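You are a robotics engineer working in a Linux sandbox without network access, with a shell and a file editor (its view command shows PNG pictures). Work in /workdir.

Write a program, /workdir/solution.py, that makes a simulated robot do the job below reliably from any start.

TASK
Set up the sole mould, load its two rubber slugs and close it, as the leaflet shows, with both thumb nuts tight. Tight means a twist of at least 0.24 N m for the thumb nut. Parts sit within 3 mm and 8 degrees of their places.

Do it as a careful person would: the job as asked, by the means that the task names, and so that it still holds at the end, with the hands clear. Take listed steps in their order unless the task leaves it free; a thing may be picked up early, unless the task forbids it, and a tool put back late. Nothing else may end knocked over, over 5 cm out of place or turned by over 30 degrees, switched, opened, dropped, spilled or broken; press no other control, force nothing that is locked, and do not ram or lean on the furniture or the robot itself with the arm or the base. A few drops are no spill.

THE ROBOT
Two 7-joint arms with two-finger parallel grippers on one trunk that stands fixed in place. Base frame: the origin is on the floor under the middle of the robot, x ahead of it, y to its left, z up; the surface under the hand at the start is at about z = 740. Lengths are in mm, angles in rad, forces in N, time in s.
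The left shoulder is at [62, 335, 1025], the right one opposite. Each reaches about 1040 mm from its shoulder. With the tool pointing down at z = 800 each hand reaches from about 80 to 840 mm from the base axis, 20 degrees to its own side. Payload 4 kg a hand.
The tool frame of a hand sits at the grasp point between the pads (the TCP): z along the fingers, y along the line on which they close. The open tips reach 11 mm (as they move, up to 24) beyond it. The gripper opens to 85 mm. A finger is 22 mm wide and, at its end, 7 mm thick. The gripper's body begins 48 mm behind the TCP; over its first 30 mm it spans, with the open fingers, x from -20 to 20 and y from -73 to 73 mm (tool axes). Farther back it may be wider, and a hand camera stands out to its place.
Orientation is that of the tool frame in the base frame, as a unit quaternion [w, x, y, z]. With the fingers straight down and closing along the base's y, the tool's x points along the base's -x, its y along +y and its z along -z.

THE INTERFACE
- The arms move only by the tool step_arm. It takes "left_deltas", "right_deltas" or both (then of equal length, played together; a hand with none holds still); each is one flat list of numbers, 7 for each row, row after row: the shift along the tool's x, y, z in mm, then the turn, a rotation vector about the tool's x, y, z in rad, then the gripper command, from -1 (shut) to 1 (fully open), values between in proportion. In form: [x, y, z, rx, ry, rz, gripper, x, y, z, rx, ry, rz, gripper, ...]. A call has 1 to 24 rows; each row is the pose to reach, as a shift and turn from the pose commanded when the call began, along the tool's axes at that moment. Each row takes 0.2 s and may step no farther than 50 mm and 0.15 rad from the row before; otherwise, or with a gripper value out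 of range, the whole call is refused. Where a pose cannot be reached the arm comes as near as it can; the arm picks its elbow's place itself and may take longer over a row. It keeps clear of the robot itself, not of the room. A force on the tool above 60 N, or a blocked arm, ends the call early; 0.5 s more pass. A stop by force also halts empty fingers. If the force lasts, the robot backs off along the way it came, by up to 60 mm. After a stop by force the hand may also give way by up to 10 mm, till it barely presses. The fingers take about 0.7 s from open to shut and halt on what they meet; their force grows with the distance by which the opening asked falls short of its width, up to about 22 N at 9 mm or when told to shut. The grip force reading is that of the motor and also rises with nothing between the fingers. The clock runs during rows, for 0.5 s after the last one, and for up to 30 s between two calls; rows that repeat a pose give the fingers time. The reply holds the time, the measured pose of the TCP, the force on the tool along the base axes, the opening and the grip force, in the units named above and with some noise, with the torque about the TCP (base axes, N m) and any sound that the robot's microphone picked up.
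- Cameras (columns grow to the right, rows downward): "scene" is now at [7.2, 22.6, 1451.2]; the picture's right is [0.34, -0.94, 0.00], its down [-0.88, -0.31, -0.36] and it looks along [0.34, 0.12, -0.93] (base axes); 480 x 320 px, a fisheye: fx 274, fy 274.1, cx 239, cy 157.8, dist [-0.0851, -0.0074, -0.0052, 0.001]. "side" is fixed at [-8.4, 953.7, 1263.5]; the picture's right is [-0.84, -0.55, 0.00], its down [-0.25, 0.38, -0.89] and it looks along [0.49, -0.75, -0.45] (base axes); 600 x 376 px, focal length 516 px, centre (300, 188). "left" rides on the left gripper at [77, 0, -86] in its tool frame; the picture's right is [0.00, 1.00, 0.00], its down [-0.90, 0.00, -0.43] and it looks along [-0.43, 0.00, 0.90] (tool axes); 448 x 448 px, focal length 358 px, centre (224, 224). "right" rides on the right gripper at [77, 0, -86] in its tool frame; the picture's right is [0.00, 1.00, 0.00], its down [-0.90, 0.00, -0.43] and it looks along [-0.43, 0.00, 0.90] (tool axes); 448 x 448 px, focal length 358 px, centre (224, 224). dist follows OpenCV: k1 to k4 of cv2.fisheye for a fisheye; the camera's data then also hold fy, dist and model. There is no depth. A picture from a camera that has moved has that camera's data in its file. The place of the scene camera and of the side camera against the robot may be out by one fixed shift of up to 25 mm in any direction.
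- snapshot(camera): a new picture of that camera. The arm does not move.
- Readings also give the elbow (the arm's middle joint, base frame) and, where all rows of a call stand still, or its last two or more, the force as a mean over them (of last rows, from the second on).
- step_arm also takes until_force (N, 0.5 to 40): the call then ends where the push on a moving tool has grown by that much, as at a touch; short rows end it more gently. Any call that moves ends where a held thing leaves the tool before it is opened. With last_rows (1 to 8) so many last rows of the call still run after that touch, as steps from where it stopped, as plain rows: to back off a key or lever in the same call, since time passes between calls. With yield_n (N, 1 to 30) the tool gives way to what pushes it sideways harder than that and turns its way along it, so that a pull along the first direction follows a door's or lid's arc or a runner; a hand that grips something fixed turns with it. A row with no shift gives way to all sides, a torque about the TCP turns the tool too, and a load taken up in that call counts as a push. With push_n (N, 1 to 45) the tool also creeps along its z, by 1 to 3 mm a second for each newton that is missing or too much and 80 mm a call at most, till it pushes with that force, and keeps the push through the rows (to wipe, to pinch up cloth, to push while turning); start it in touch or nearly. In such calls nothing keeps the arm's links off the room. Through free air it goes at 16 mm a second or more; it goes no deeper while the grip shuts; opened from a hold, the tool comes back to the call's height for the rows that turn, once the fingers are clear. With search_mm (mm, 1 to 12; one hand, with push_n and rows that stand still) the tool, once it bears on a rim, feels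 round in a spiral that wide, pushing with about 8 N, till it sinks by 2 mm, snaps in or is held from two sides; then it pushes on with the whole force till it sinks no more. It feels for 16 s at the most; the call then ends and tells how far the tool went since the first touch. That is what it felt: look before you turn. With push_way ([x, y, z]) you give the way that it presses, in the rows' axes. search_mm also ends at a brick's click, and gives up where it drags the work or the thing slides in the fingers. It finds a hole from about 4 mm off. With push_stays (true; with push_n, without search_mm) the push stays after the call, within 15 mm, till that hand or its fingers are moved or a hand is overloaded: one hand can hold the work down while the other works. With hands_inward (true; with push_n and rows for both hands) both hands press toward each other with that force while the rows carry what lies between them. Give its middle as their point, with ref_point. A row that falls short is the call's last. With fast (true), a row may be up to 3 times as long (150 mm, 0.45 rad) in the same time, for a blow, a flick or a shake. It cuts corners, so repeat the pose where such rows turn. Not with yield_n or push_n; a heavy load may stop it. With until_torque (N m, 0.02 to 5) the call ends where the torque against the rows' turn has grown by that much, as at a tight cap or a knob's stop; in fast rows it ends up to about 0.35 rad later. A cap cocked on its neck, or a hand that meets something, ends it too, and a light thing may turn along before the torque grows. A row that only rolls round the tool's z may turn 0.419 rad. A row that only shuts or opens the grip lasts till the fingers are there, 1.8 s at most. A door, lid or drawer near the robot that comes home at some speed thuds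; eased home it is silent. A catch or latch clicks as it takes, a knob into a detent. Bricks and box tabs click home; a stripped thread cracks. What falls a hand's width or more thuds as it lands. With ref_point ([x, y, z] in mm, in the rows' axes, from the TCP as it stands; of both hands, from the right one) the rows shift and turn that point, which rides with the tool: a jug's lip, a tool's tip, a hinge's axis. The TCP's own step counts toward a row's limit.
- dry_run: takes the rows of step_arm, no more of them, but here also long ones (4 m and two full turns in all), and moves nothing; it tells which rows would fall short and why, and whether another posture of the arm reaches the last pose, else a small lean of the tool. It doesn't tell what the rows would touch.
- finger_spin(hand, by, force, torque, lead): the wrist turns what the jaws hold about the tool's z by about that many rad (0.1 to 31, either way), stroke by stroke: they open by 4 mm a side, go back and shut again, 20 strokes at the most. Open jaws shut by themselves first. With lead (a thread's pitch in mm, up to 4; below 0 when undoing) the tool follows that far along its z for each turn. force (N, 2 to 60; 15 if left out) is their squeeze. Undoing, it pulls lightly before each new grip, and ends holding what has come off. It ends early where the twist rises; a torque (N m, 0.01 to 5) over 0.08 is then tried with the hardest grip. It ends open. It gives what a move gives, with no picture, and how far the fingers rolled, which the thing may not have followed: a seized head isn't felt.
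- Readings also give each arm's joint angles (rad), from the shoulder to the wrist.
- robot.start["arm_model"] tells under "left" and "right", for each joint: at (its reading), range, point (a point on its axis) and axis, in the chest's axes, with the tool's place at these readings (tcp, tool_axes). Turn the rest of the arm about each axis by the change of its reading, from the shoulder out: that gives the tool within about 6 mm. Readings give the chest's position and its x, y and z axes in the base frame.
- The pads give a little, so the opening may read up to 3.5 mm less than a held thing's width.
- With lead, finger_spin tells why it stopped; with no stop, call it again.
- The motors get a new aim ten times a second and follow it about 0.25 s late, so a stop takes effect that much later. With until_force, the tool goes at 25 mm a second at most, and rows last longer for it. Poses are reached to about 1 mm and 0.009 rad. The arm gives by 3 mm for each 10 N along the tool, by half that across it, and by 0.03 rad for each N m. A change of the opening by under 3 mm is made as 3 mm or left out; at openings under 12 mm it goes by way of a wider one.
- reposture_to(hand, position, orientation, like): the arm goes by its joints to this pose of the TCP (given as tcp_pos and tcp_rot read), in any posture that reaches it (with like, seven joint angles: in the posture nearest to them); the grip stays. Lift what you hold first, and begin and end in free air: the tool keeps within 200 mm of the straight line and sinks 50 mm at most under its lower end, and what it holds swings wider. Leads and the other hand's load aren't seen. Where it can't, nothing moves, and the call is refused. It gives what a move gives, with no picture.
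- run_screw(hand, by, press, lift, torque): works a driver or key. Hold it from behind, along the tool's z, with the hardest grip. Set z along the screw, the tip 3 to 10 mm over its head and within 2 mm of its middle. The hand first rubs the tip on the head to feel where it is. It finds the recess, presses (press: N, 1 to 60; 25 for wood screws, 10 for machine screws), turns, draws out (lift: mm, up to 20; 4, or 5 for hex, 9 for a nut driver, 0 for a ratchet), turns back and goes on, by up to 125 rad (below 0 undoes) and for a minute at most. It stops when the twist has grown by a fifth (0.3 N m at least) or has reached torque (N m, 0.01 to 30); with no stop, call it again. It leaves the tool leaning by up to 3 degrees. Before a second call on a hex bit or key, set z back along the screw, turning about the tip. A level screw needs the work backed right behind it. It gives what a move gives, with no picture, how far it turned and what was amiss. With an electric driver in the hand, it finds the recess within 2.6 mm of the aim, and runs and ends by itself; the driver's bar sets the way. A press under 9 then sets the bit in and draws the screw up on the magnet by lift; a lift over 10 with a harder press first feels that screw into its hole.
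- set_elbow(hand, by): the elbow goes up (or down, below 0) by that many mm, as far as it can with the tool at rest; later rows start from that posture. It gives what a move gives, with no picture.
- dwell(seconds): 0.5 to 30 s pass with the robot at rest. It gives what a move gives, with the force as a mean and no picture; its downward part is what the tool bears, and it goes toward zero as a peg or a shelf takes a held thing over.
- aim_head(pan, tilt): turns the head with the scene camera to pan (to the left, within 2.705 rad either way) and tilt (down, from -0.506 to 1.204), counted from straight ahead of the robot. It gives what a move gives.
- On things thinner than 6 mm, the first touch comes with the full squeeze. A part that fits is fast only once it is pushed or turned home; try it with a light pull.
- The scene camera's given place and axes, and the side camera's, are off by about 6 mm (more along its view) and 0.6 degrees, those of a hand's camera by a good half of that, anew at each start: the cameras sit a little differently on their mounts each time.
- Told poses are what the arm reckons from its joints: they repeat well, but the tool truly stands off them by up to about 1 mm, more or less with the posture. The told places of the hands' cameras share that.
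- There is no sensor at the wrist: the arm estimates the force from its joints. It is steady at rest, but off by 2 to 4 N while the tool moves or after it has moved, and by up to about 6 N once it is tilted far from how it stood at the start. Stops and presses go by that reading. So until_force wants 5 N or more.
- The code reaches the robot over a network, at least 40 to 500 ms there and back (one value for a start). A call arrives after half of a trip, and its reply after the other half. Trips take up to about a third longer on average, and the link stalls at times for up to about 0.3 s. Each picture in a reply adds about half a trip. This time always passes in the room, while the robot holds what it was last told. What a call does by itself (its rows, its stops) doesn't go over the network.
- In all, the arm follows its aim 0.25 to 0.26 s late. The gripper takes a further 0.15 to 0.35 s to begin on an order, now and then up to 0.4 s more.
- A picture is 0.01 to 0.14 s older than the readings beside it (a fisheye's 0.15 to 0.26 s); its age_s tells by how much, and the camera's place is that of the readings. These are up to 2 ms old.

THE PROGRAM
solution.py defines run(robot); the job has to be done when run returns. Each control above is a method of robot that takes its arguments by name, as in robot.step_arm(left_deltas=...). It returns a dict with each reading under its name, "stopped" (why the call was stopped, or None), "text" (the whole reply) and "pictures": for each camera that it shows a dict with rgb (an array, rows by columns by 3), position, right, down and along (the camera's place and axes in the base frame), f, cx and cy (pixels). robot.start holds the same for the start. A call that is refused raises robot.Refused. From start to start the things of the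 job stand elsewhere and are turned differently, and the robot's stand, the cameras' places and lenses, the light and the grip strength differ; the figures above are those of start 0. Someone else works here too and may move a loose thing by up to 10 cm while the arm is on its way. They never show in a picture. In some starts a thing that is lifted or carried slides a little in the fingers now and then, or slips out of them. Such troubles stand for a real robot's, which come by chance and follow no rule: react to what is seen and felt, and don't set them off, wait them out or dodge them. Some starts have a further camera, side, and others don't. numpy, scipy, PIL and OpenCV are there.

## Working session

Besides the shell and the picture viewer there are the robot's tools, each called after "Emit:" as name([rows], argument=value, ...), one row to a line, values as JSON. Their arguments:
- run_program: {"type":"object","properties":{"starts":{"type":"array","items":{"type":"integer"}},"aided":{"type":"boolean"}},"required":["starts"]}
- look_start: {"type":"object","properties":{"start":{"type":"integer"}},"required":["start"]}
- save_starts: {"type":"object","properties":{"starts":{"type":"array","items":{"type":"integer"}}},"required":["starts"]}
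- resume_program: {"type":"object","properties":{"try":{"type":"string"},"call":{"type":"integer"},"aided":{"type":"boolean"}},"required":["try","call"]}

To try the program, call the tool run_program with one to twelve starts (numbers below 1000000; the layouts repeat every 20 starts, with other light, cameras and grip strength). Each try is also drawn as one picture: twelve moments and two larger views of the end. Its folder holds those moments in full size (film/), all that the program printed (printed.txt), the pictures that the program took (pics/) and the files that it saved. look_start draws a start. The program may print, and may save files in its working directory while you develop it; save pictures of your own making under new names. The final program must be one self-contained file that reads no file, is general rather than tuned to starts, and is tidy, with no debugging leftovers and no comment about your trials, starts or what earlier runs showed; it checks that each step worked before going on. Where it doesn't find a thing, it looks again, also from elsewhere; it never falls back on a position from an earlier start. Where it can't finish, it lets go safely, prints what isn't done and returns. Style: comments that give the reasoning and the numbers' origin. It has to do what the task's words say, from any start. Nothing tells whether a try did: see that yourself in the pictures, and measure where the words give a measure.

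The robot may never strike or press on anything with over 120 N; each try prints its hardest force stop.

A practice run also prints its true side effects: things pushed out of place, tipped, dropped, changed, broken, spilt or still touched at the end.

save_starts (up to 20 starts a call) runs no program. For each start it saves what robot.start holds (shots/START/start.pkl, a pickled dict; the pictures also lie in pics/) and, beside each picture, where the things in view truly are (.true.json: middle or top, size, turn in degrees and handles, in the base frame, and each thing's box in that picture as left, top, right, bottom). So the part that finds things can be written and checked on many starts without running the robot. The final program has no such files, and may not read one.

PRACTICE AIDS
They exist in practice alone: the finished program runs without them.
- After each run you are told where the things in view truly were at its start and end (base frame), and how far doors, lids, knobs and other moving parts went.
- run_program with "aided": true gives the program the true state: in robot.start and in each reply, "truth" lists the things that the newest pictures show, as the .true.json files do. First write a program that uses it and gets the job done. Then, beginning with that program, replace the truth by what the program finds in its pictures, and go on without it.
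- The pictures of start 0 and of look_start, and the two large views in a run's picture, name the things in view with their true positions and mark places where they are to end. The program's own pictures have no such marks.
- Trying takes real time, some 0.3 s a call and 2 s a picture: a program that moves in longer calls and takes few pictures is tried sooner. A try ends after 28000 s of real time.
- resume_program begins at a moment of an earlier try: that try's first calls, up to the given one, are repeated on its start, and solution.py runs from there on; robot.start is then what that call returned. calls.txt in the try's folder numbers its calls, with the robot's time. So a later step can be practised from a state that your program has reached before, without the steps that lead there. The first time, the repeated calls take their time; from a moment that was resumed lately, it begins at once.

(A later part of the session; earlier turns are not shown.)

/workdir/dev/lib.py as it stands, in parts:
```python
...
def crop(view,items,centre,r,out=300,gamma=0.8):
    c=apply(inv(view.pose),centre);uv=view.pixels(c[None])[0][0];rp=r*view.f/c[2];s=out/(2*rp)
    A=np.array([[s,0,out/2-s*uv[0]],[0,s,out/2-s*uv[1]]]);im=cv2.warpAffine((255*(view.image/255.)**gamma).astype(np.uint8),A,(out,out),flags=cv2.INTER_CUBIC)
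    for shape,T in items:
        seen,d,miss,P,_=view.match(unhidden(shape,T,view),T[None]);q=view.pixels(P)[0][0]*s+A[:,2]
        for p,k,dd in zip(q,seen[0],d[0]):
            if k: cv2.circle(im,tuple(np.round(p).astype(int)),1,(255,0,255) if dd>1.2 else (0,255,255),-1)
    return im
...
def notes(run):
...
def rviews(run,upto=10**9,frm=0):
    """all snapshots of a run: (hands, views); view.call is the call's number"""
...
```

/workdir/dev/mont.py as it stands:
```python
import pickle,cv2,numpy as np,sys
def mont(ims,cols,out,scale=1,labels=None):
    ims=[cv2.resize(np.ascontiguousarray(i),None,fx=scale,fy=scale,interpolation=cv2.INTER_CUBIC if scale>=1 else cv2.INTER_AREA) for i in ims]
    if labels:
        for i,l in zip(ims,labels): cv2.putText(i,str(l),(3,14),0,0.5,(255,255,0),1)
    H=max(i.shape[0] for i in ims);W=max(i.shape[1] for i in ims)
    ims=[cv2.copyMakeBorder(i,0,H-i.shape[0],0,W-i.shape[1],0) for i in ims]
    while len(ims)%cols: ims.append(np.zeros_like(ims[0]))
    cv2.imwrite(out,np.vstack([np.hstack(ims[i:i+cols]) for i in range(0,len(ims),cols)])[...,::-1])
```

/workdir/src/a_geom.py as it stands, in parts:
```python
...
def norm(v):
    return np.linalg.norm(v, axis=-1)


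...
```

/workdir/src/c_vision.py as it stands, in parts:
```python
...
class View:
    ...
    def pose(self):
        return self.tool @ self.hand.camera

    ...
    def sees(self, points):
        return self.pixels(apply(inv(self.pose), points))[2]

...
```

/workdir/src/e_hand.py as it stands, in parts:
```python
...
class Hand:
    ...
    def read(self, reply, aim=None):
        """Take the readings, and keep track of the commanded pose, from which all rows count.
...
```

```bash
cd /workdir; for s in 100 101 119 93 105 117 102 107 114 115; do echo == $s; awk '/INJECT what=guide/{f=1} f' runs/020_start$s/log.txt | grep -E "INJECT|cand" | head -7 | cut -d' ' -f1,3- | cut -c1-70; done | head -c 5500
```

```text
== 100
314 INJECT what=guide pin at=[553.0 127.6 876.3] k=7 of=15
326 cand guide pin s0.70 [489.9 114.5 793.0] t0
326 cand guide pin s0.66 [491.5 315.9 803.0] t0
== 101
332 INJECT what=guide pin at=[560.6 111.2 861.4] k=5 of=15
345 cand guide pin s0.64 [638.9 343.2 771.4] t31
345 cand guide pin s0.57 [490.7 163.7 793.0] t0
345 cand guide pin s0.51 [520.5 75.0 785.0] t0
345 cand guide pin s0.47 [469.3 346.4 790.3] t87
345 cand guide pin s0.46 [495.3 322.4 815.6] t20
345 cand guide pin s0.45 [510.6 284.0 793.0] t0
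== 119
285 INJECT what=guide pin at=[524.5 74.3 894.0] k=5 of=13
297 cand guide pin s0.80 [570.2 -33.2 777.9] t0
297 cand guide pin s0.69 [489.0 114.5 793.0] t0
297 cand guide pin s0.55 [379.4 153.5 769.0] t0
297 cand guide pin s0.42 [489.6 199.2 793.0] t0
297 cand guide pin s0.42 [486.2 159.4 793.0] t0
297 cand guide pin s0.40 [489.9 198.0 803.0] t0
== 93
323 INJECT what=guide pin at=[624.7 -123.9 864.0] k=3 of=13
337 cand guide pin s0.67 [539.9 -35.5 793.0] t0
337 cand guide pin s0.46 [632.0 -130.7 791.0] t0
== 105
310 INJECT what=guide pin at=[499.6 -143.7 877.4] k=8 of=15
322 cand guide pin s1.03 [638.8 -210.4 744.9] t90
322 cand guide pin s0.95 [605.0 -181.9 744.9] t90
322 cand guide pin s0.74 [439.8 -35.8 793.0] t0
322 cand guide pin s0.72 [524.0 -246.2 778.0] t0
322 cand guide pin s0.51 [423.0 25.3 793.0] t0
322 cand guide pin s0.50 [421.1 38.5 803.0] t0
== 117
350 INJECT what=guide pin at=[565.6 79.0 846.5] k=4 of=15
363 cand guide pin s0.70 [490.2 164.0 793.0] t0
363 cand guide pin s0.56 [589.4 135.7 770.4] t11
363 cand guide pin s0.54 [644.6 311.4 774.3] t27
363 cand guide pin s0.45 [431.7 175.4 768.9] t90
== 102
319 INJECT what=guide pin at=[424.4 121.6 894.8] k=7 of=13
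333 cand guide pin s0.72 [439.7 114.4 793.0] t0
333 cand guide pin s0.57 [405.8 107.3 774.5] t106
333 cand guide pin s0.43 [287.0 257.9 754.4] t95
378 cand guide pin s0.64 [304.8 283.2 756.7] t102
378 cand guide pin s0.50 [440.0 114.0 793.0] t0
378 cand guide pin s0.48 [292.3 256.9 759.8] t69
== 107
293 INJECT what=guide pin at=[553.4 16.6 893.8] k=6 of=14
309 cand guide pin s0.73 [494.7 76.6 768.9] t90
309 cand guide pin s0.64 [539.5 64.3 793.0] t0
309 cand guide pin s0.62 [540.6 237.3 793.0] t0
309 cand guide pin s0.58 [361.9 99.3 767.0] t34
309 cand guide pin s0.43 [499.7 65.8 790.7] t12
361 INJECT what=guide pin at=[510.0 77.8 849.7] k=25 of=29
== 114
354 INJECT what=guide pin at=[612.6 -111.0 849.4] k=8 of=18
362 cand guide pin s0.73 [590.5 14.1 793.0] t0
362 cand guide pin s0.61 [749.1 -38.1 756.9] t73
== 115
316 INJECT what=guide pin at=[575.3 -24.2 864.4] k=3 of=13
330 cand guide pin s0.73 [574.3 -146.8 777.9] t0
330 cand guide pin s0.62 [490.2 63.9 793.0] t0
330 cand guide pin s0.52 [532.9 39.4 744.9] t90
330 cand guide pin s0.47 [579.4 -80.6 791.0] t0
330 cand guide pin s0.44 [567.4 -131.7 791.0] t0
330 cand guide pin s0.44 [503.2 122.9 793.0] t0
```

```bash
cd /workdir; cat > dev/cases.py <<'E'
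exec(open('/workdir/dev/lib.py').read())
# collects, for each hunt after a drop, the views, the scene before it and the true things
def case_views(run,a,b):
    N=notes(run);n=[x for x in N if x.call<=a][-1];H,V=rviews(run,b,a)
    for k,(c,g) in zip(('left','right'),n.cal): H[k].camera=c;H[k].gains=g
    return n.scene,V
CASES={'100':(314,326),'101':(332,345),'119':(285,297),'93':(323,337),'105':(310,322),'117':(350,363),'102':(319,333),'107':(293,309),'114':(354,362),'115':(316,330)}
E
python3 - <<'E'
exec(open('dev/cases.py').read())
ims=[];lab=[]
for s,(a,b) in CASES.items():
    sc,V=case_views('020_start'+s,a,b)
    T=[t for v in V for t in v.truth or [] if t['name']=='guide pin' and t['tilt']>10]
    print(s,[v.call for v in V],T[-1:] and (T[-1]['centre'],T[-1]['tilt'],T[-1]['yaw']))
    if T:
        p=np.array(T[-1]['centre'],float);W=[v for v in V if v.sees(p[None])[0]][-2:]
        for v in W: ims.append(crop(v,[],p,55,240));lab.append(f'{s} {v.call}')
mont(ims,6,'dev/o.png',labels=lab)
E
```

```text
100 [320, 322, 324, 326] ([551.0, 189.0, 769.0], 90, -1.0)
101 [338, 340, 342, 345] ([613.0, 141.0, 745.0], 90, 2.0)
119 [291, 293, 295, 297] ([382.0, 127.0, 745.0], 90, 1.0)
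93 [330, 333, 335, 337] ([552.0, -36.0, 769.0], 90, -152.0)
105 [316, 318, 320, 322] ([488.0, -72.0, 762.0], 71, -118.0)
117 [356, 358, 361, 363] ([592.0, 145.0, 745.0], 90, 133.0)
102 [326, 329, 331, 333] ([348.0, 177.0, 757.0], 63, -54.0)
107 [300, 303, 305, 309] ([495.0, 77.0, 769.0], 90, 35.0)
114 [360, 362] ([587.0, -44.0, 754.0], 90, 25.0)
115 [322, 325, 328, 330] ([532.0, 38.0, 745.0], 90, 79.0)
```

View /workdir/dev/o.png

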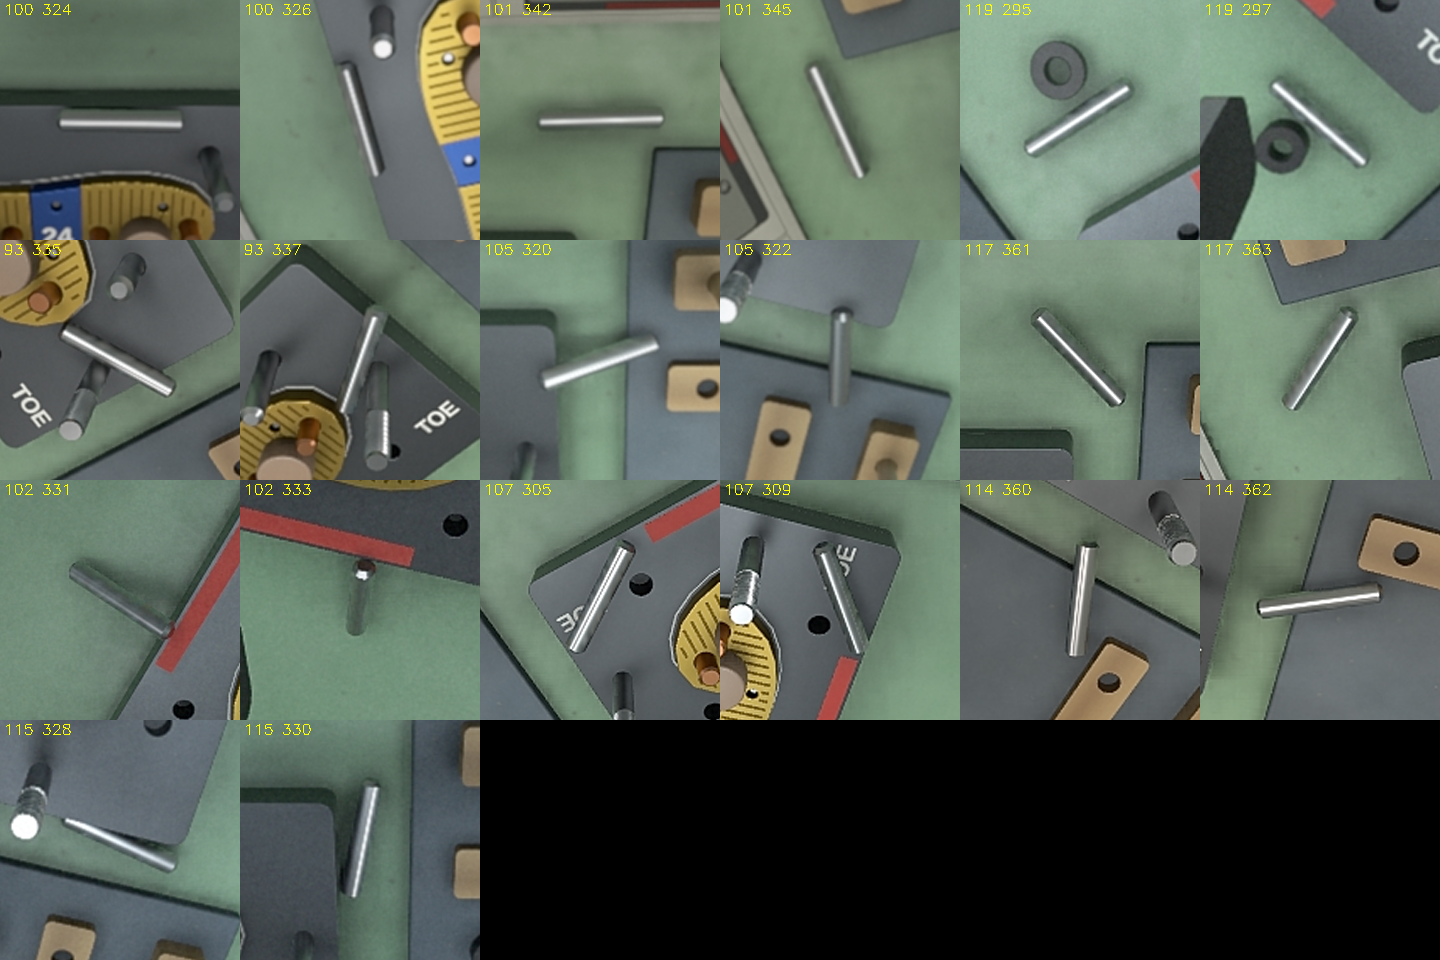

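```bash
cd /workdir; for s in 104 116; do echo == $s; awk '/INJECT/{f=1} f' runs/020_start$s/log.txt | grep -vE " (mould|seated|near|load|rim) " | tail -22 | cut -d' ' -f1,3- | sed 's/ last=.*//' | cut -c1-130; done | head -c 5000; grep -h -B3 -A12 "insert is not where\|slug is not where" runs/020_start{114,115,93,100}/log.txt | grep -E "measure|TROUBLE|cand|grasp" | cut -d' ' -f1,3- | sed 's/ last=.*//' | cut -c1-130
```

```text
== 104
128 INJECT what=toe plate at=[477.7 -15.9 859.4] k=9 of=17
131 TROUBLE text=the toe plate left the fingers
139 base base s0.81 moved=[0.38 0.25]
144 cand toe plate s0.46 [406.0 5.3 759.2] t29
152 cand toe plate s0.56 [405.1 5.4 757.4] t33
160 plan left toe plate c7.1 p14 o16 RELAY[408.0 -98.0]
162 measure toe plate s0.36 [404.3 6.0 757.8] t33 tru[-3.7 0.98 -2.2]t148 joint=0.37 moved=[-0.8 0.6 0.42]
162 TROUBLE text=the toe plate is not where it was
167 base base s0.89 moved=[0.4 0.06]
409 END real=910.3 cpu=48.5
== 116
80 INJECT what=size insert at=[450.6 73.4 858.5] k=19 of=40
83 TROUBLE text=the size insert left the fingers
89 base base s0.86 moved=[0.85 0.08]
93 cand size insert s0.85 [421.9 59.9 752.9] t2
95 plan right size insert c4.0 p14 o10 seat[489.0 220.0]
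97 measure size insert s0.82 [423.0 60.2 753.9] t0 tru[0.95 -0.83 -0.1]t180 joint=0.87 moved=[1.1 0.23 1.0]
97 plan right size insert c3.6 p14 o10 seat[489.0 220.0]
100 grasp size insert s1.00 tru[0.95 -0.83 -0.1]t180 short=0.36 width=24.0 want=23.8 force=[-0.7 -0.2 -0.2]
104 INJECT what=size insert at=[469.1 179.9 817.3] k=26 of=37
107 TROUBLE text=the size insert left the fingers
112 base base s0.88 moved=[1.1 0.19]
117 cand size insert s0.43 [486.9 195.2 776.3] t45
130 cand size insert s0.84 [479.1 186.7 780.8] t36
136 plan left size insert c4.6 p0 o16 seat[489.0 220.0]
139 measure size insert s0.69 [470.8 197.9 769.2] t68 joint=0.51 moved=[-8.3 11.2 -11.6]
139 TROUBLE text=no grip is free on the size insert
144 base base s0.89 moved=[0.23 0.07]
148 measure size insert s0.72 [486.0 196.4 775.8] t90 tru[0.02 0.41 -0.2]t90 joint=0.71 moved=[15.2 -1.5 6.6]
148 TROUBLE text=no grip is free on the size insert
152 base base s0.87 moved=[0.28 0.05]
154 END real=377.7 cpu=35.4
81 measure size insert s0.00 [538.6 -171.0 754.0] t0 joint=0.5 moved=[-0.57 -0.55 0.04]
81 TROUBLE text=the size insert is not where it was
88 cand size insert s0.95 [549.6 -102.0 754.0] t0
92 measure size insert s0.93 [549.5 -102.0 754.0] t0 tru[-0.51 -1.0 -0.01]t0 joint=0.93 moved=[-0.11 -0.03 -0]
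95 grasp size insert s1.00 tru[-0.51 -1.0 -0.01]t0 short=0.74 width=23.9 want=23.8 force=[0.4 -0.6 0.2]
69 measure size insert s0.00 [448.2 -116.4 753.9] t0 joint=0.47 moved=[0.41 0.72 0.01]
69 TROUBLE text=the size insert is not where it was
74 cand size insert s0.88 [455.3 -58.9 753.9] t0
78 measure size insert s0.92 [455.1 -59.1 753.9] t0 tru[0.15 -0.1 -0.06]t0 joint=0.93 moved=[-0.19 -0.15 0.03]
82 grasp size insert s1.00 tru[0.15 -0.1 -0.06]t0 short=0.79 width=23.9 want=23.8 force=[1.7 -0.6 0.7]
81 TROUBLE text=the fingers did not get round the size insert
86 measure size insert s0.01 [477.6 -206.4 754.0] t0 joint=0.04 moved=[17.0 1.5 0.03]
86 TROUBLE text=the size insert is not where it was
95 cand size insert s0.90 [417.2 -143.8 754.0] t0
100 measure size insert s0.92 [416.7 -143.5 754.0] t0 tru[-0.31 -0.5 -0.03]t0 joint=0.9 moved=[-0.47 0.26 -0.02]
103 grasp size insert s1.00 tru[-0.31 -0.5 -0.03]t0 short=0.81 width=23.9 want=23.8 force=[1.0 1.3 1.7]
263 measure slug s0.00 [325.0 196.0 747.0] t0 joint=0.48 moved=[-0.92 -0.82 0]
263 TROUBLE text=the slug is not where it was
268 cand slug s0.88 [295.6 103.8 747.0] t0
273 measure slug s0.76 [295.3 104.1 747.0] t0 tru[-0.67 0.1 0.03]t0 joint=0.8 moved=[-0.24 0.29 0.03]
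276 grasp slug s1.00 tru[-0.67 0.1 0.03]t0 short=0.16 width=25.6 want=26 force=[-0.6 -0.3 2.9]
```

```bash
cd /workdir; python3 - <<'E'
exec(open('dev/cases.py').read())
ims=[];lab=[]
for s,a,b,nm in(('104',105,160,'toe'),('116',100,154,'insert'),('107',345,458,'guide')):
    sc,V=case_views('020_start'+s,a,b)
    T=[t for v in V for t in v.truth or [] if nm in t['name'] and (nm!='guide' or t['centre'][0]<600)]
    print(s,{(tuple(t['centre']),t['tilt'],t['yaw']) for t in T})
    p=np.array(T[-1]['centre'],float);W=sorted([v for v in V[-14:] if v.sees(p[None])[0]] if nm!='toe' else [v for v in V[3:] if v.sees(p[None])[0]],key=lambda v:norm(v.pose[:3,3]-p))[:4]
    for v in W: ims.append(crop(v,[],p,65,300));lab.append(f'{s} {v.call}')
mont(ims,4,'dev/o.png',labels=lab)
E
```

```text
104 {((408.0, 5.0, 760.0), 148, -93.0), ((448.0, -253.0, 754.0), 0, -90.0)}
116 {((486.0, 196.0, 776.0), 90, 56.0)}
107 {((495.0, 77.0, 769.0), 90, 35.0), ((500.0, 96.0, 777.0), 0, 97.0)}
```

View /workdir/dev/o.png

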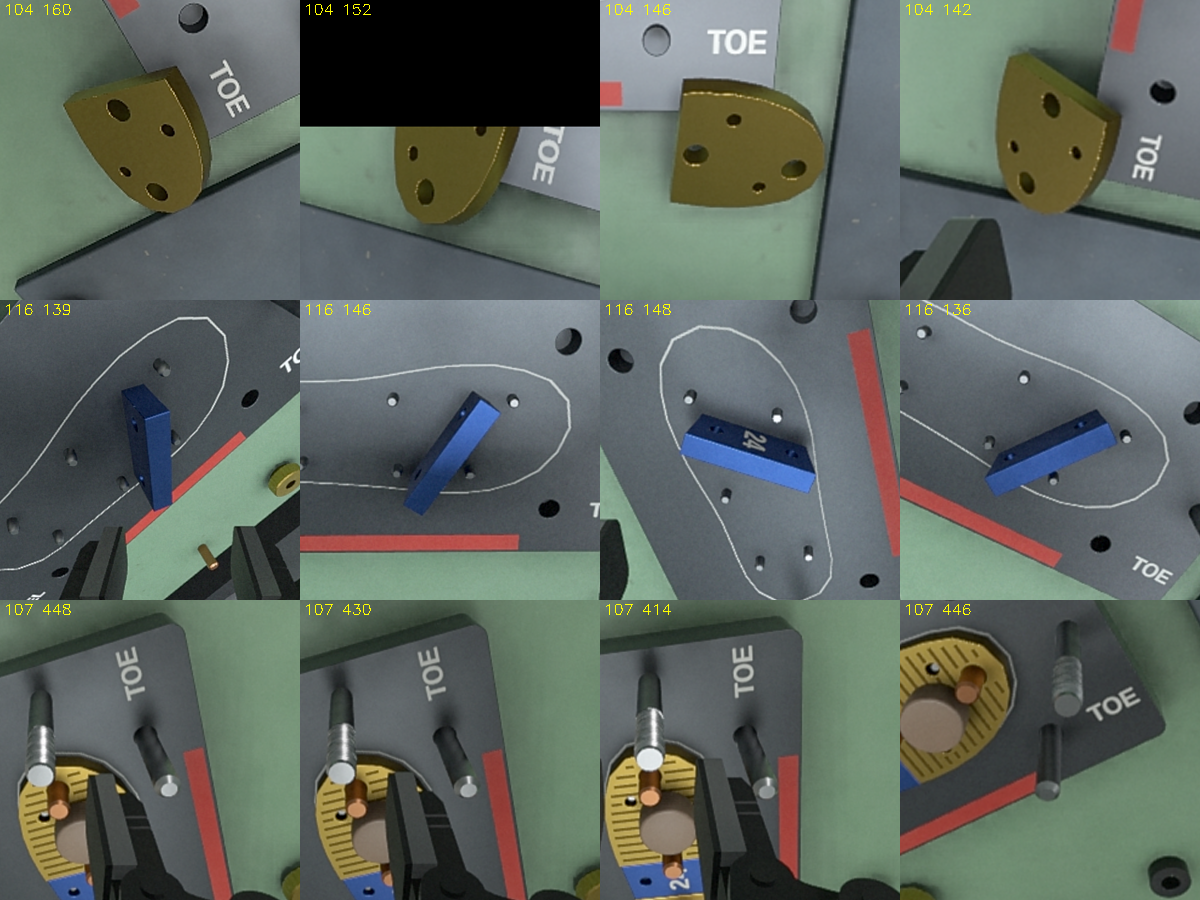

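```bash
cd /workdir && wc -l src/*.py dev/*.py
```

```text
   110 src/a_geom.py
   241 src/b_shapes.py
   302 src/c_vision.py
   375 src/d_scene.py
   252 src/e_hand.py
   208 src/f_plan.py
   474 src/g_job.py
    47 dev/arm1.py
    32 dev/base0.py
     7 dev/cases.py
    45 dev/col.py
    25 dev/colstat.py
    20 dev/e1.py
    23 dev/e2.py
    22 dev/e3.py
    19 dev/e4.py
    32 dev/e5.py
    31 dev/e6.py
    39 dev/e7.py
     5 dev/ed.py
    15 dev/exp_nut.py
    14 dev/fake.py
     4 dev/g1.py
    25 dev/g2.py
     7 dev/g3.py
    50 dev/g4.py
    43 dev/geo.py
    13 dev/inject.py
    99 dev/lib.py
     9 dev/mont.py
    17 dev/mos.py
    14 dev/probe.py
    22 dev/replay.py
    15 dev/show.py
    10 dev/slides.py
    27 dev/t.py
     9 dev/t1.py
    22 dev/t10.py
     4 dev/t11.py
    25 dev/t12.py
     9 dev/t13.py
    28 dev/t14.py
    15 dev/t15.py
    16 dev/t16.py
     6 dev/t17.py
    14 dev/t18.py
    23 dev/t19.py
     6 dev/t2.py
    36 dev/t20.py
     8 dev/t21.py
    10 dev/t22.py
    11 dev/t23.py
    11 dev/t24.py
    23 dev/t25.py
     8 dev/t26.py
    20 dev/t27.py
    10 dev/t28.py
    15 dev/t29.py
    15 dev/t3.py
    17 dev/t30.py
    18 dev/t31.py
    19 dev/t32.py
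     7 dev/t33.py
     3 dev/t34.py
     9 dev/t4.py
     9 dev/t5.py
    11 dev/t6.py
    22 dev/t7.py
    17 dev/t8.py
     6 dev/t9.py
    49 dev/tail.py
    14 dev/tdisc.py
     9 dev/tries.py
     5 dev/v1.py
    17 dev/v2.py
     4 dev/v3.py
    26 dev/v4.py
     7 dev/v5.py
    25 dev/v6.py
  3331 total
```

```bash
cd /workdir && cat src/a_geom.py src/b_shapes.py
```

```text
import functools
import itertools

import cv2
import numpy as np
from scipy.optimize import least_squares
from scipy.spatial import ConvexHull
from scipy.spatial.transform import Rotation

# ----------------------------------------------------------------------------
# Poses are 4 x 4 matrices. Lengths are in mm and angles in degrees.
# ----------------------------------------------------------------------------
UP = np.array([0.0, 0.0, 1.0])


def pose(p=(0, 0, 0), R=None):
    T = np.eye(4)
    T[:3, 3] = p
    if R is not None:
        T[:3, :3] = R
    return T


def shift(x=0.0, y=0.0, z=0.0):
    return pose((x, y, z))


def spin(vector):
    """Rotation matrix (or matrices) of a rotation vector given in degrees."""
    return Rotation.from_rotvec(np.radians(vector)).as_matrix()


def turn(x=0.0, y=0.0, z=0.0):
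    return pose(R=spin([x, y, z]))


def rotvec(R):
    return np.degrees(Rotation.from_matrix(R).as_rotvec())


def inv(T):
    return pose(-T[:3, :3].T @ T[:3, 3], T[:3, :3].T)


def apply(T, points):
    return np.asarray(points, float) @ T[:3, :3].T + T[:3, 3]


def norm(v):
    return np.linalg.norm(v, axis=-1)


def unit(v):
    return v / np.maximum(norm(v), 1e-9)[..., None]


def wrap(angle):
    return (angle + 180) % 360 - 180


def heading(v):
    return np.degrees(np.arctan2(v[1], v[0]))


def dot(a, b):
    return np.einsum("...i,...i->...", a, b)


def angle_between(a, b):
    return np.degrees(np.arctan2(norm(np.cross(a, b)), dot(a, b)))


def swing(a, b):
    """Rotation vector of the shortest turn that takes direction a to b."""
    return unit(np.cross(a, b)) * angle_between(a, b)


def lean(T):
    """Angle between a part's own z and the vertical."""
    return angle_between(T[:3, 2], UP)


def gap(A, B):
    """Distance and angle between two poses."""
    return norm(A[:3, 3] - B[:3, 3]), norm(rotvec(A[:3, :3].T @ B[:3, :3]))


def blend(A, B, s):
    R = A[:3, :3] @ spin(rotvec(A[:3, :3].T @ B[:3, :3]) * s)
    return pose(A[:3, 3] + (B[:3, 3] - A[:3, 3]) * s, R)


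def raised(T, dz):
    return shift(z=dz) @ T


# Fingers down, camera on the robot's side of the hand.
DOWN = turn(y=180)


class Trouble(Exception):
    """A step did not work out; the caller looks again and tries anew."""


class Dropped(Trouble):
    """The fingers have lost what they held."""


class Impossible(Exception):
    """More tries would not help."""


# ----------------------------------------------------------------------------
# Models of the things. One model serves three ends: its edges are matched to
# the pictures, its skin is tested for colour, and its solids tell what it
# hides from a camera and what the hand must keep clear of.
# ----------------------------------------------------------------------------
class Solid:
    """The convex hull of some corners."""

    def __init__(self, corners):
        self.corners = np.asarray(corners, float)
        self.planes = np.unique(ConvexHull(self.corners).equations.round(5), axis=0)

    def span(self, points, ways, grow=0.0):
        """The s at which the rays points + s * ways enter and leave (enter > leave: a miss)."""
        room = grow - points @ self.planes[:, :3].T - self.planes[:, 3]
        rate = ways @ self.planes[:, :3].T + 1e-9
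        s = room / rate
        return np.where(rate < 0, s, -np.inf).max(-1), np.where(rate > 0, s, np.inf).min(-1)


def at_height(outline, z):
    return np.c_[outline, np.full(len(outline), z)]


def circle(radius, x=0.0, y=0.0, n=16):
    a = np.arange(n) * 2 * np.pi / n
    return np.c_[x + radius * np.cos(a), y + radius * np.sin(a)]


def oblong(length, width, corner=0.0, x=0.0, y=0.0):
    signs = np.array([(1, 1), (-1, 1), (-1, -1), (1, -1)])
    if not corner:
        return signs * (length / 2, width / 2) + (x, y)
    arc = circle(corner, n=12)
    return np.vstack([arc[np.arange(3 * i, 3 * i + 4) % 12] + sign * (length / 2 - corner, width / 2 - corner)
                      for i, sign in enumerate(signs)]) + (x, y)


def block(xs, ys, zs):
    return Solid(list(itertools.product(xs, ys, zs)))


def dots(outline, step):
    """Points and directions along a closed outline, about step apart."""
    legs = np.roll(outline, -1, axis=0) - outline
    ends = np.cumsum(norm(legs))
    n = int(ends[-1] / step)
    s = (np.arange(n) + 0.5) * ends[-1] / n
    leg = np.searchsorted(ends, s)
    ways = unit(legs)[leg]
    return outline[leg] + legs[leg] - ways * (ends[leg] - s)[:, None], ways


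class Shape:
    """Built up of slabs and turned pieces; outlines run anticlockwise.

    A row of edges holds a point, the edge's direction, the normals of its two
    faces, and a radius if it stands for the outline of a barrel, whose place
    depends on the view. A row of skin holds a point and its normal.
    """

    def __init__(self, name, colour, step, repeats=360):
        self.name, self.colour, self.step = name, colour, step
        self.repeats = repeats  # it looks the same after this turn about z; 0 if round
        self.edges, self.skin, self.solids = np.zeros((0, 13)), np.zeros((0, 6)), []

    def add_edges(self, points, ways, one, other, radius=0.0):
        columns = np.broadcast_arrays(points, ways, one, other)
        self.edges = np.vstack([self.edges, np.column_stack([*columns, np.full(len(points), radius)])])

    def add_skin(self, points, normals):
        self.skin = np.vstack([self.skin, np.hstack(np.broadcast_arrays(points, normals))])

    def mark(self, outline, z, face=1, step=None):
        """The rim of a hole, or a painted line, on a face that looks up (1) or down (-1)."""
        points, ways = dots(outline, step or self.step)
        self.add_edges(at_height(points, z), at_height(ways, 0), face * UP, face * UP)
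        return self

    def cover(self, outline, z, face=1, holes=()):
        step = min(0.8 * self.step, np.ptp(outline, axis=0).min() / 2)
        grid = itertools.product(*[np.arange(a + step / 2, b, step) for a, b in zip(outline.min(0), outline.max(0))])
        points = [p for p in grid if cv2.pointPolygonTest(outline.astype(np.float32), p, True) > 1.2
                  and all(np.hypot(p[0] - x, p[1] - y) > d / 2 + 1.2 for x, y, d in holes)]
        self.add_skin(at_height(points, z), face * UP)
        return self

    def slab(self, outline, z0, z1, holes=(), coloured=True, cuts=()):
        """An upright prism with through holes (x, y, diameter), convex between the x of its cuts."""
        outline = np.array(outline, float)
        points, ways = dots(outline, self.step)
        outward = at_height(ways[:, ::-1] * (1, -1), 0)
        for z, face in ((z0, -1), (z1, 1)):
            self.add_edges(at_height(points, z), at_height(ways, 0), face * UP, outward)
            for x, y, d in holes:
                self.mark(circle(d / 2, x, y, 32), z, face, d / 5)
            if coloured:
                self.cover(outline, z, face, holes)
        if coloured:
            self.add_skin(at_height(points, (z0 + z1) / 2), outward)
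        fine = np.vstack([outline, dots(outline, 1.0)[0]]) if cuts else outline
        for a, b in zip((-np.inf, *cuts), (*cuts, np.inf)):
            piece = fine[(fine[:, 0] > a - 1) & (fine[:, 0] < b + 1)].astype(np.float32)
            piece = cv2.approxPolyDP(cv2.convexHull(piece), 0.5, True)[:, 0]
            self.solids.append(Solid(np.vstack([at_height(piece, z0), at_height(piece, z1)])))
        return self

    def turned(self, profile, x=0.0, y=0.0, bore=0.0, coloured=True):
        """A round piece from its profile of (radius, z), foot first."""
        profile = np.array(profile, float)
        rays = at_height(circle(1, n=int(np.clip(2 * np.pi * profile[:, 0].max() / self.step, 8, 32))), 0)
        axis = np.array([x, y, 0.0])
        legs = unit(np.diff(profile, axis=0))
        normals = [-UP] + [rays * dz - UP * dr for dr, dz in legs] + [UP]
        for i, (r, z) in enumerate(profile):
            self.add_edges(axis + rays * r + UP * z, np.cross(UP, rays), normals[i], normals[i + 1])
        for (r0, z0), (r1, z1) in zip(profile, profile[1:]):
            if abs(r1 - r0) < 0.1 * (z1 - z0):
                r = max(r0, r1)
                line = axis + UP * np.linspace(z0, z1, int((z1 - z0) / self.step) + 3)[1:-1, None]
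                self.add_edges(line, UP, UP, -UP, r)
                self.add_edges(line, -UP, UP, -UP, r)
                for point in line[::2] if coloured else ():
                    self.add_skin(point + rays * r, rays)
        for (r, z), face in ((profile[0], -1), (profile[-1], 1)):
            holes = [(x, y, bore)] if bore else []
            if bore:
                self.mark(circle(bore / 2, x, y, 32), z, face, bore / 6)
            if coloured:
                self.cover(circle(r, x, y), z, face, holes)
        self.solids.append(Solid(np.vstack([at_height(circle(r, x, y, 12), z) for r, z in profile])))
        return self

    def centred(self):
        """Move the origin to the middle; origin keeps where that lay in the drawing."""
        corners = np.vstack([solid.corners for solid in self.solids])
        self.origin = (corners.min(0) + corners.max(0)) / 2
        self.corners = corners - self.origin
        self.size = np.ptp(corners, axis=0)
        self.radius = norm(self.corners).max()
        self.edges[:, :3] -= self.origin
        self.skin[:, :3] -= self.origin
        self.solids = [Solid(solid.corners - self.origin) for solid in self.solids]
        return self

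    def depth(self, T):
        """How far below its middle the thing reaches in this pose."""
        return -(self.corners @ T[2, :3]).min()


# All sizes were measured in hand-camera pictures of the parts. They are drawn
# in the mould's axes: x towards TOE, y away from the red stripe, z up from
# the top of the base.
GUIDE_HOLES = [(-74, 40), (74, 40), (-74, -40), (74, -40)]
CORE_HOLES = [(-22, 0), (21, 0), (-66, 0), (65, 5)]
DOWELS = [(-44, -13), (-44, 13), (0, -17), (0, 17), (34, -18), (52, 16)]
STUDS = [(-106, 0), (106, 0)]
RACK_HOLES = [(x, 0) for x in (-96, -32, 32, 96)]


def bores(places, diameter):
    return [(x, y, diameter) for x, y in places]


def base_shape():
    shape = Shape("base", "stripe", 7).slab(oblong(244, 132, 6), -24, 0, bores(GUIDE_HOLES, 10.4), False)
    stripe = oblong(121, 10, y=-60)
    shape.mark(stripe, 0).cover(stripe, 0)
    for x, y in DOWELS:
        shape.mark(circle(1.75, x, y), 7, step=1.8).solids.append(block((x - 2, x + 2), (y - 2, y + 2), (0, 7)))
    for x, y in STUDS:
        shape.turned([(4.7, 0), (4.7, 59), (4, 60)], x, y, coloured=False)
    return shape.centred()


def lid_shape():
    shape = Shape("lid", "silver", 7, 180).slab(oblong(240, 104, 6), 0, 8, bores(GUIDE_HOLES + STUDS, 11.8))
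    shape.slab(oblong(92, 15.5), 32, 42.5, coloured=False)
    shape.solids += [block((x - 6, x + 6), (-8, 8), (8, 44)) for x in (-40, 40)]
    return shape.centred()


def leaflet_shape():
    """A 420 x 300 card that leans back at 60 degrees on a flat foot.

    Its printed frame runs close beside its rim, so its skin is the strip of
    table that must show just round its foot.
    """
    shape = Shape("leaflet", "table", 8)
    slope = np.array([0, 0.5, 0.866])
    face = np.cross((1, 0, 0), slope)
    shape.add_edges(np.outer(np.arange(-204, 210, 8), (1, 0, 0)) + 2 * UP, (1, 0, 0), face, face)
    for x in (-210, 210):
        shape.add_edges(np.outer(np.arange(6, 200, 8), slope) + (x, 0, 2), slope, face, face)
    points = dots(oblong(432, 206, y=97), 8)[0]
    shape.add_skin(at_height(points[points[:, 1] < 70], 0), UP)
    shape.solids = [Solid([(x, y, z) for x in (-210, 210) for y, z in ((0, 0), (0, 2), (150, 262), (188, 0))])]
    return shape.centred()


def mat_shape():
    """Parts cover much of a mat, so its skin too is the table round it."""
    shape = Shape("mat", "table", 14, 180).slab(oblong(270, 300), 0, 9, coloured=False)
    shape.add_skin(at_height(dots(oblong(284, 314), 14)[0], 0), UP)
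    return shape.centred()


BASE = base_shape()
LEAFLET = leaflet_shape()
MAT = mat_shape()
LID_REST = Shape("lid rest", "wood", 6, 180).slab(oblong(140, 50), 0, 7).centred()
CORE_RACK = Shape("core pin rack", "wood", 6, 180).slab(oblong(230, 24.3, 3), 0, 7, bores(RACK_HOLES, 10.8)).centred()
GUIDE_RACK = Shape("guide pin rack", "wood", 6, 180).slab(oblong(230, 24.3, 3), 0, 13, bores(RACK_HOLES, 11.4)).centred()

INSERT = Shape("size insert", "blue", 3).slab(
    [(11.8, 27.6), (-11.8, 24), (-11.8, -25.2), (11.8, -28.2)], 0, 10, bores(DOWELS[2:4], 6)).centred()
HEEL = Shape("heel plate", "brass", 4).slab(
    [(-12.5, 24.3), (-53.2, 22.4), (-65.2, 19), (-74.3, 11.5), (-77.5, 0), (-74.3, -11.5), (-65.3, -19.1),
     (-53.2, -22.5), (-32, -23.5), (-12.5, -25.2)],
    0, 10, bores(DOWELS[:2], 6) + bores(CORE_HOLES[0::2], 11)).centred()
TOE = Shape("toe plate", "brass", 4).slab(
    [(12.4, 28.2), (12.4, -28.8), (19.5, -29.5), (32.2, -29.6), (44, -28), (55.9, -24.1), (65.9, -18.2),
     (73.8, -8.8), (77.8, 2.9), (75.6, 14.1), (67, 23.2), (55, 27.2), (43, 29.4), (32, 29.8), (22, 29.2)],
    0, 10, bores(DOWELS[4:], 6) + bores(CORE_HOLES[1::2], 11)).centred()
SILVER = Shape("silver half", "silver", 6).slab(
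    [(92, 52), (-92, 52), (-92, 0.6), (-78.5, 0.6), (-75, 12.2), (-65.8, 20.4), (-53.4, 24.1), (-36.1, 25),
     (-16.4, 25.2), (13.6, 29.6), (32.6, 31.2), (43.6, 30.9), (55.2, 28.8), (67.8, 24.2), (76.5, 14.9),
     (78.5, 2.4), (92, 0.5)], 0, 26, bores(GUIDE_HOLES[:2], 11), cuts=(-74, -54, 0, 55, 75)).centred()
RED = Shape("red half", "red", 6).slab(
    [(-92, -52), (92, -52), (92, -0.4), (78, -0.4), (74.4, -9.1), (66, -18.9), (56.2, -24.8), (43.6, -28.8),
     (31.1, -30.4), (15, -30), (-11.9, -26.9), (-32.8, -25.9), (-54.4, -23.6), (-66, -20.1), (-75, -12.3),
     (-78.5, -0.4), (-92, -0.4)], 0, 26, bores(GUIDE_HOLES[2:], 11), cuts=(-74, -54, 0, 50, 72)).centred()
LID = lid_shape()
HANDLE = Shape("lid handle", "black", 7, 180).slab(oblong(108, 32), 0, 44).centred()  # with some room round it
CORE_PIN = Shape("core pin", "copper", 2, 0).turned([(3.9, 0), (4.9, 1.1), (4.9, 23.6), (3.9, 24.7)]).centred()
GUIDE_PIN = Shape("guide pin", "steel", 2.5, 0).turned([(4, 0), (4.9, 1), (4.9, 55), (3.1, 58)]).centred()
SLUG = Shape("slug", "rubber", 3, 0).turned([(12.55, 0), (12.55, 14)]).centred()
COLLAR = Shape("collar", "black", 3, 0).turned([(11.75, 0), (11.75, 10)], bore=11.5).centred()
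NUT = Shape("thumb nut", "brass", 3, 0).turned([(10, 0), (15.5, 5.3), (14.9, 16)], bore=10).centred()
```

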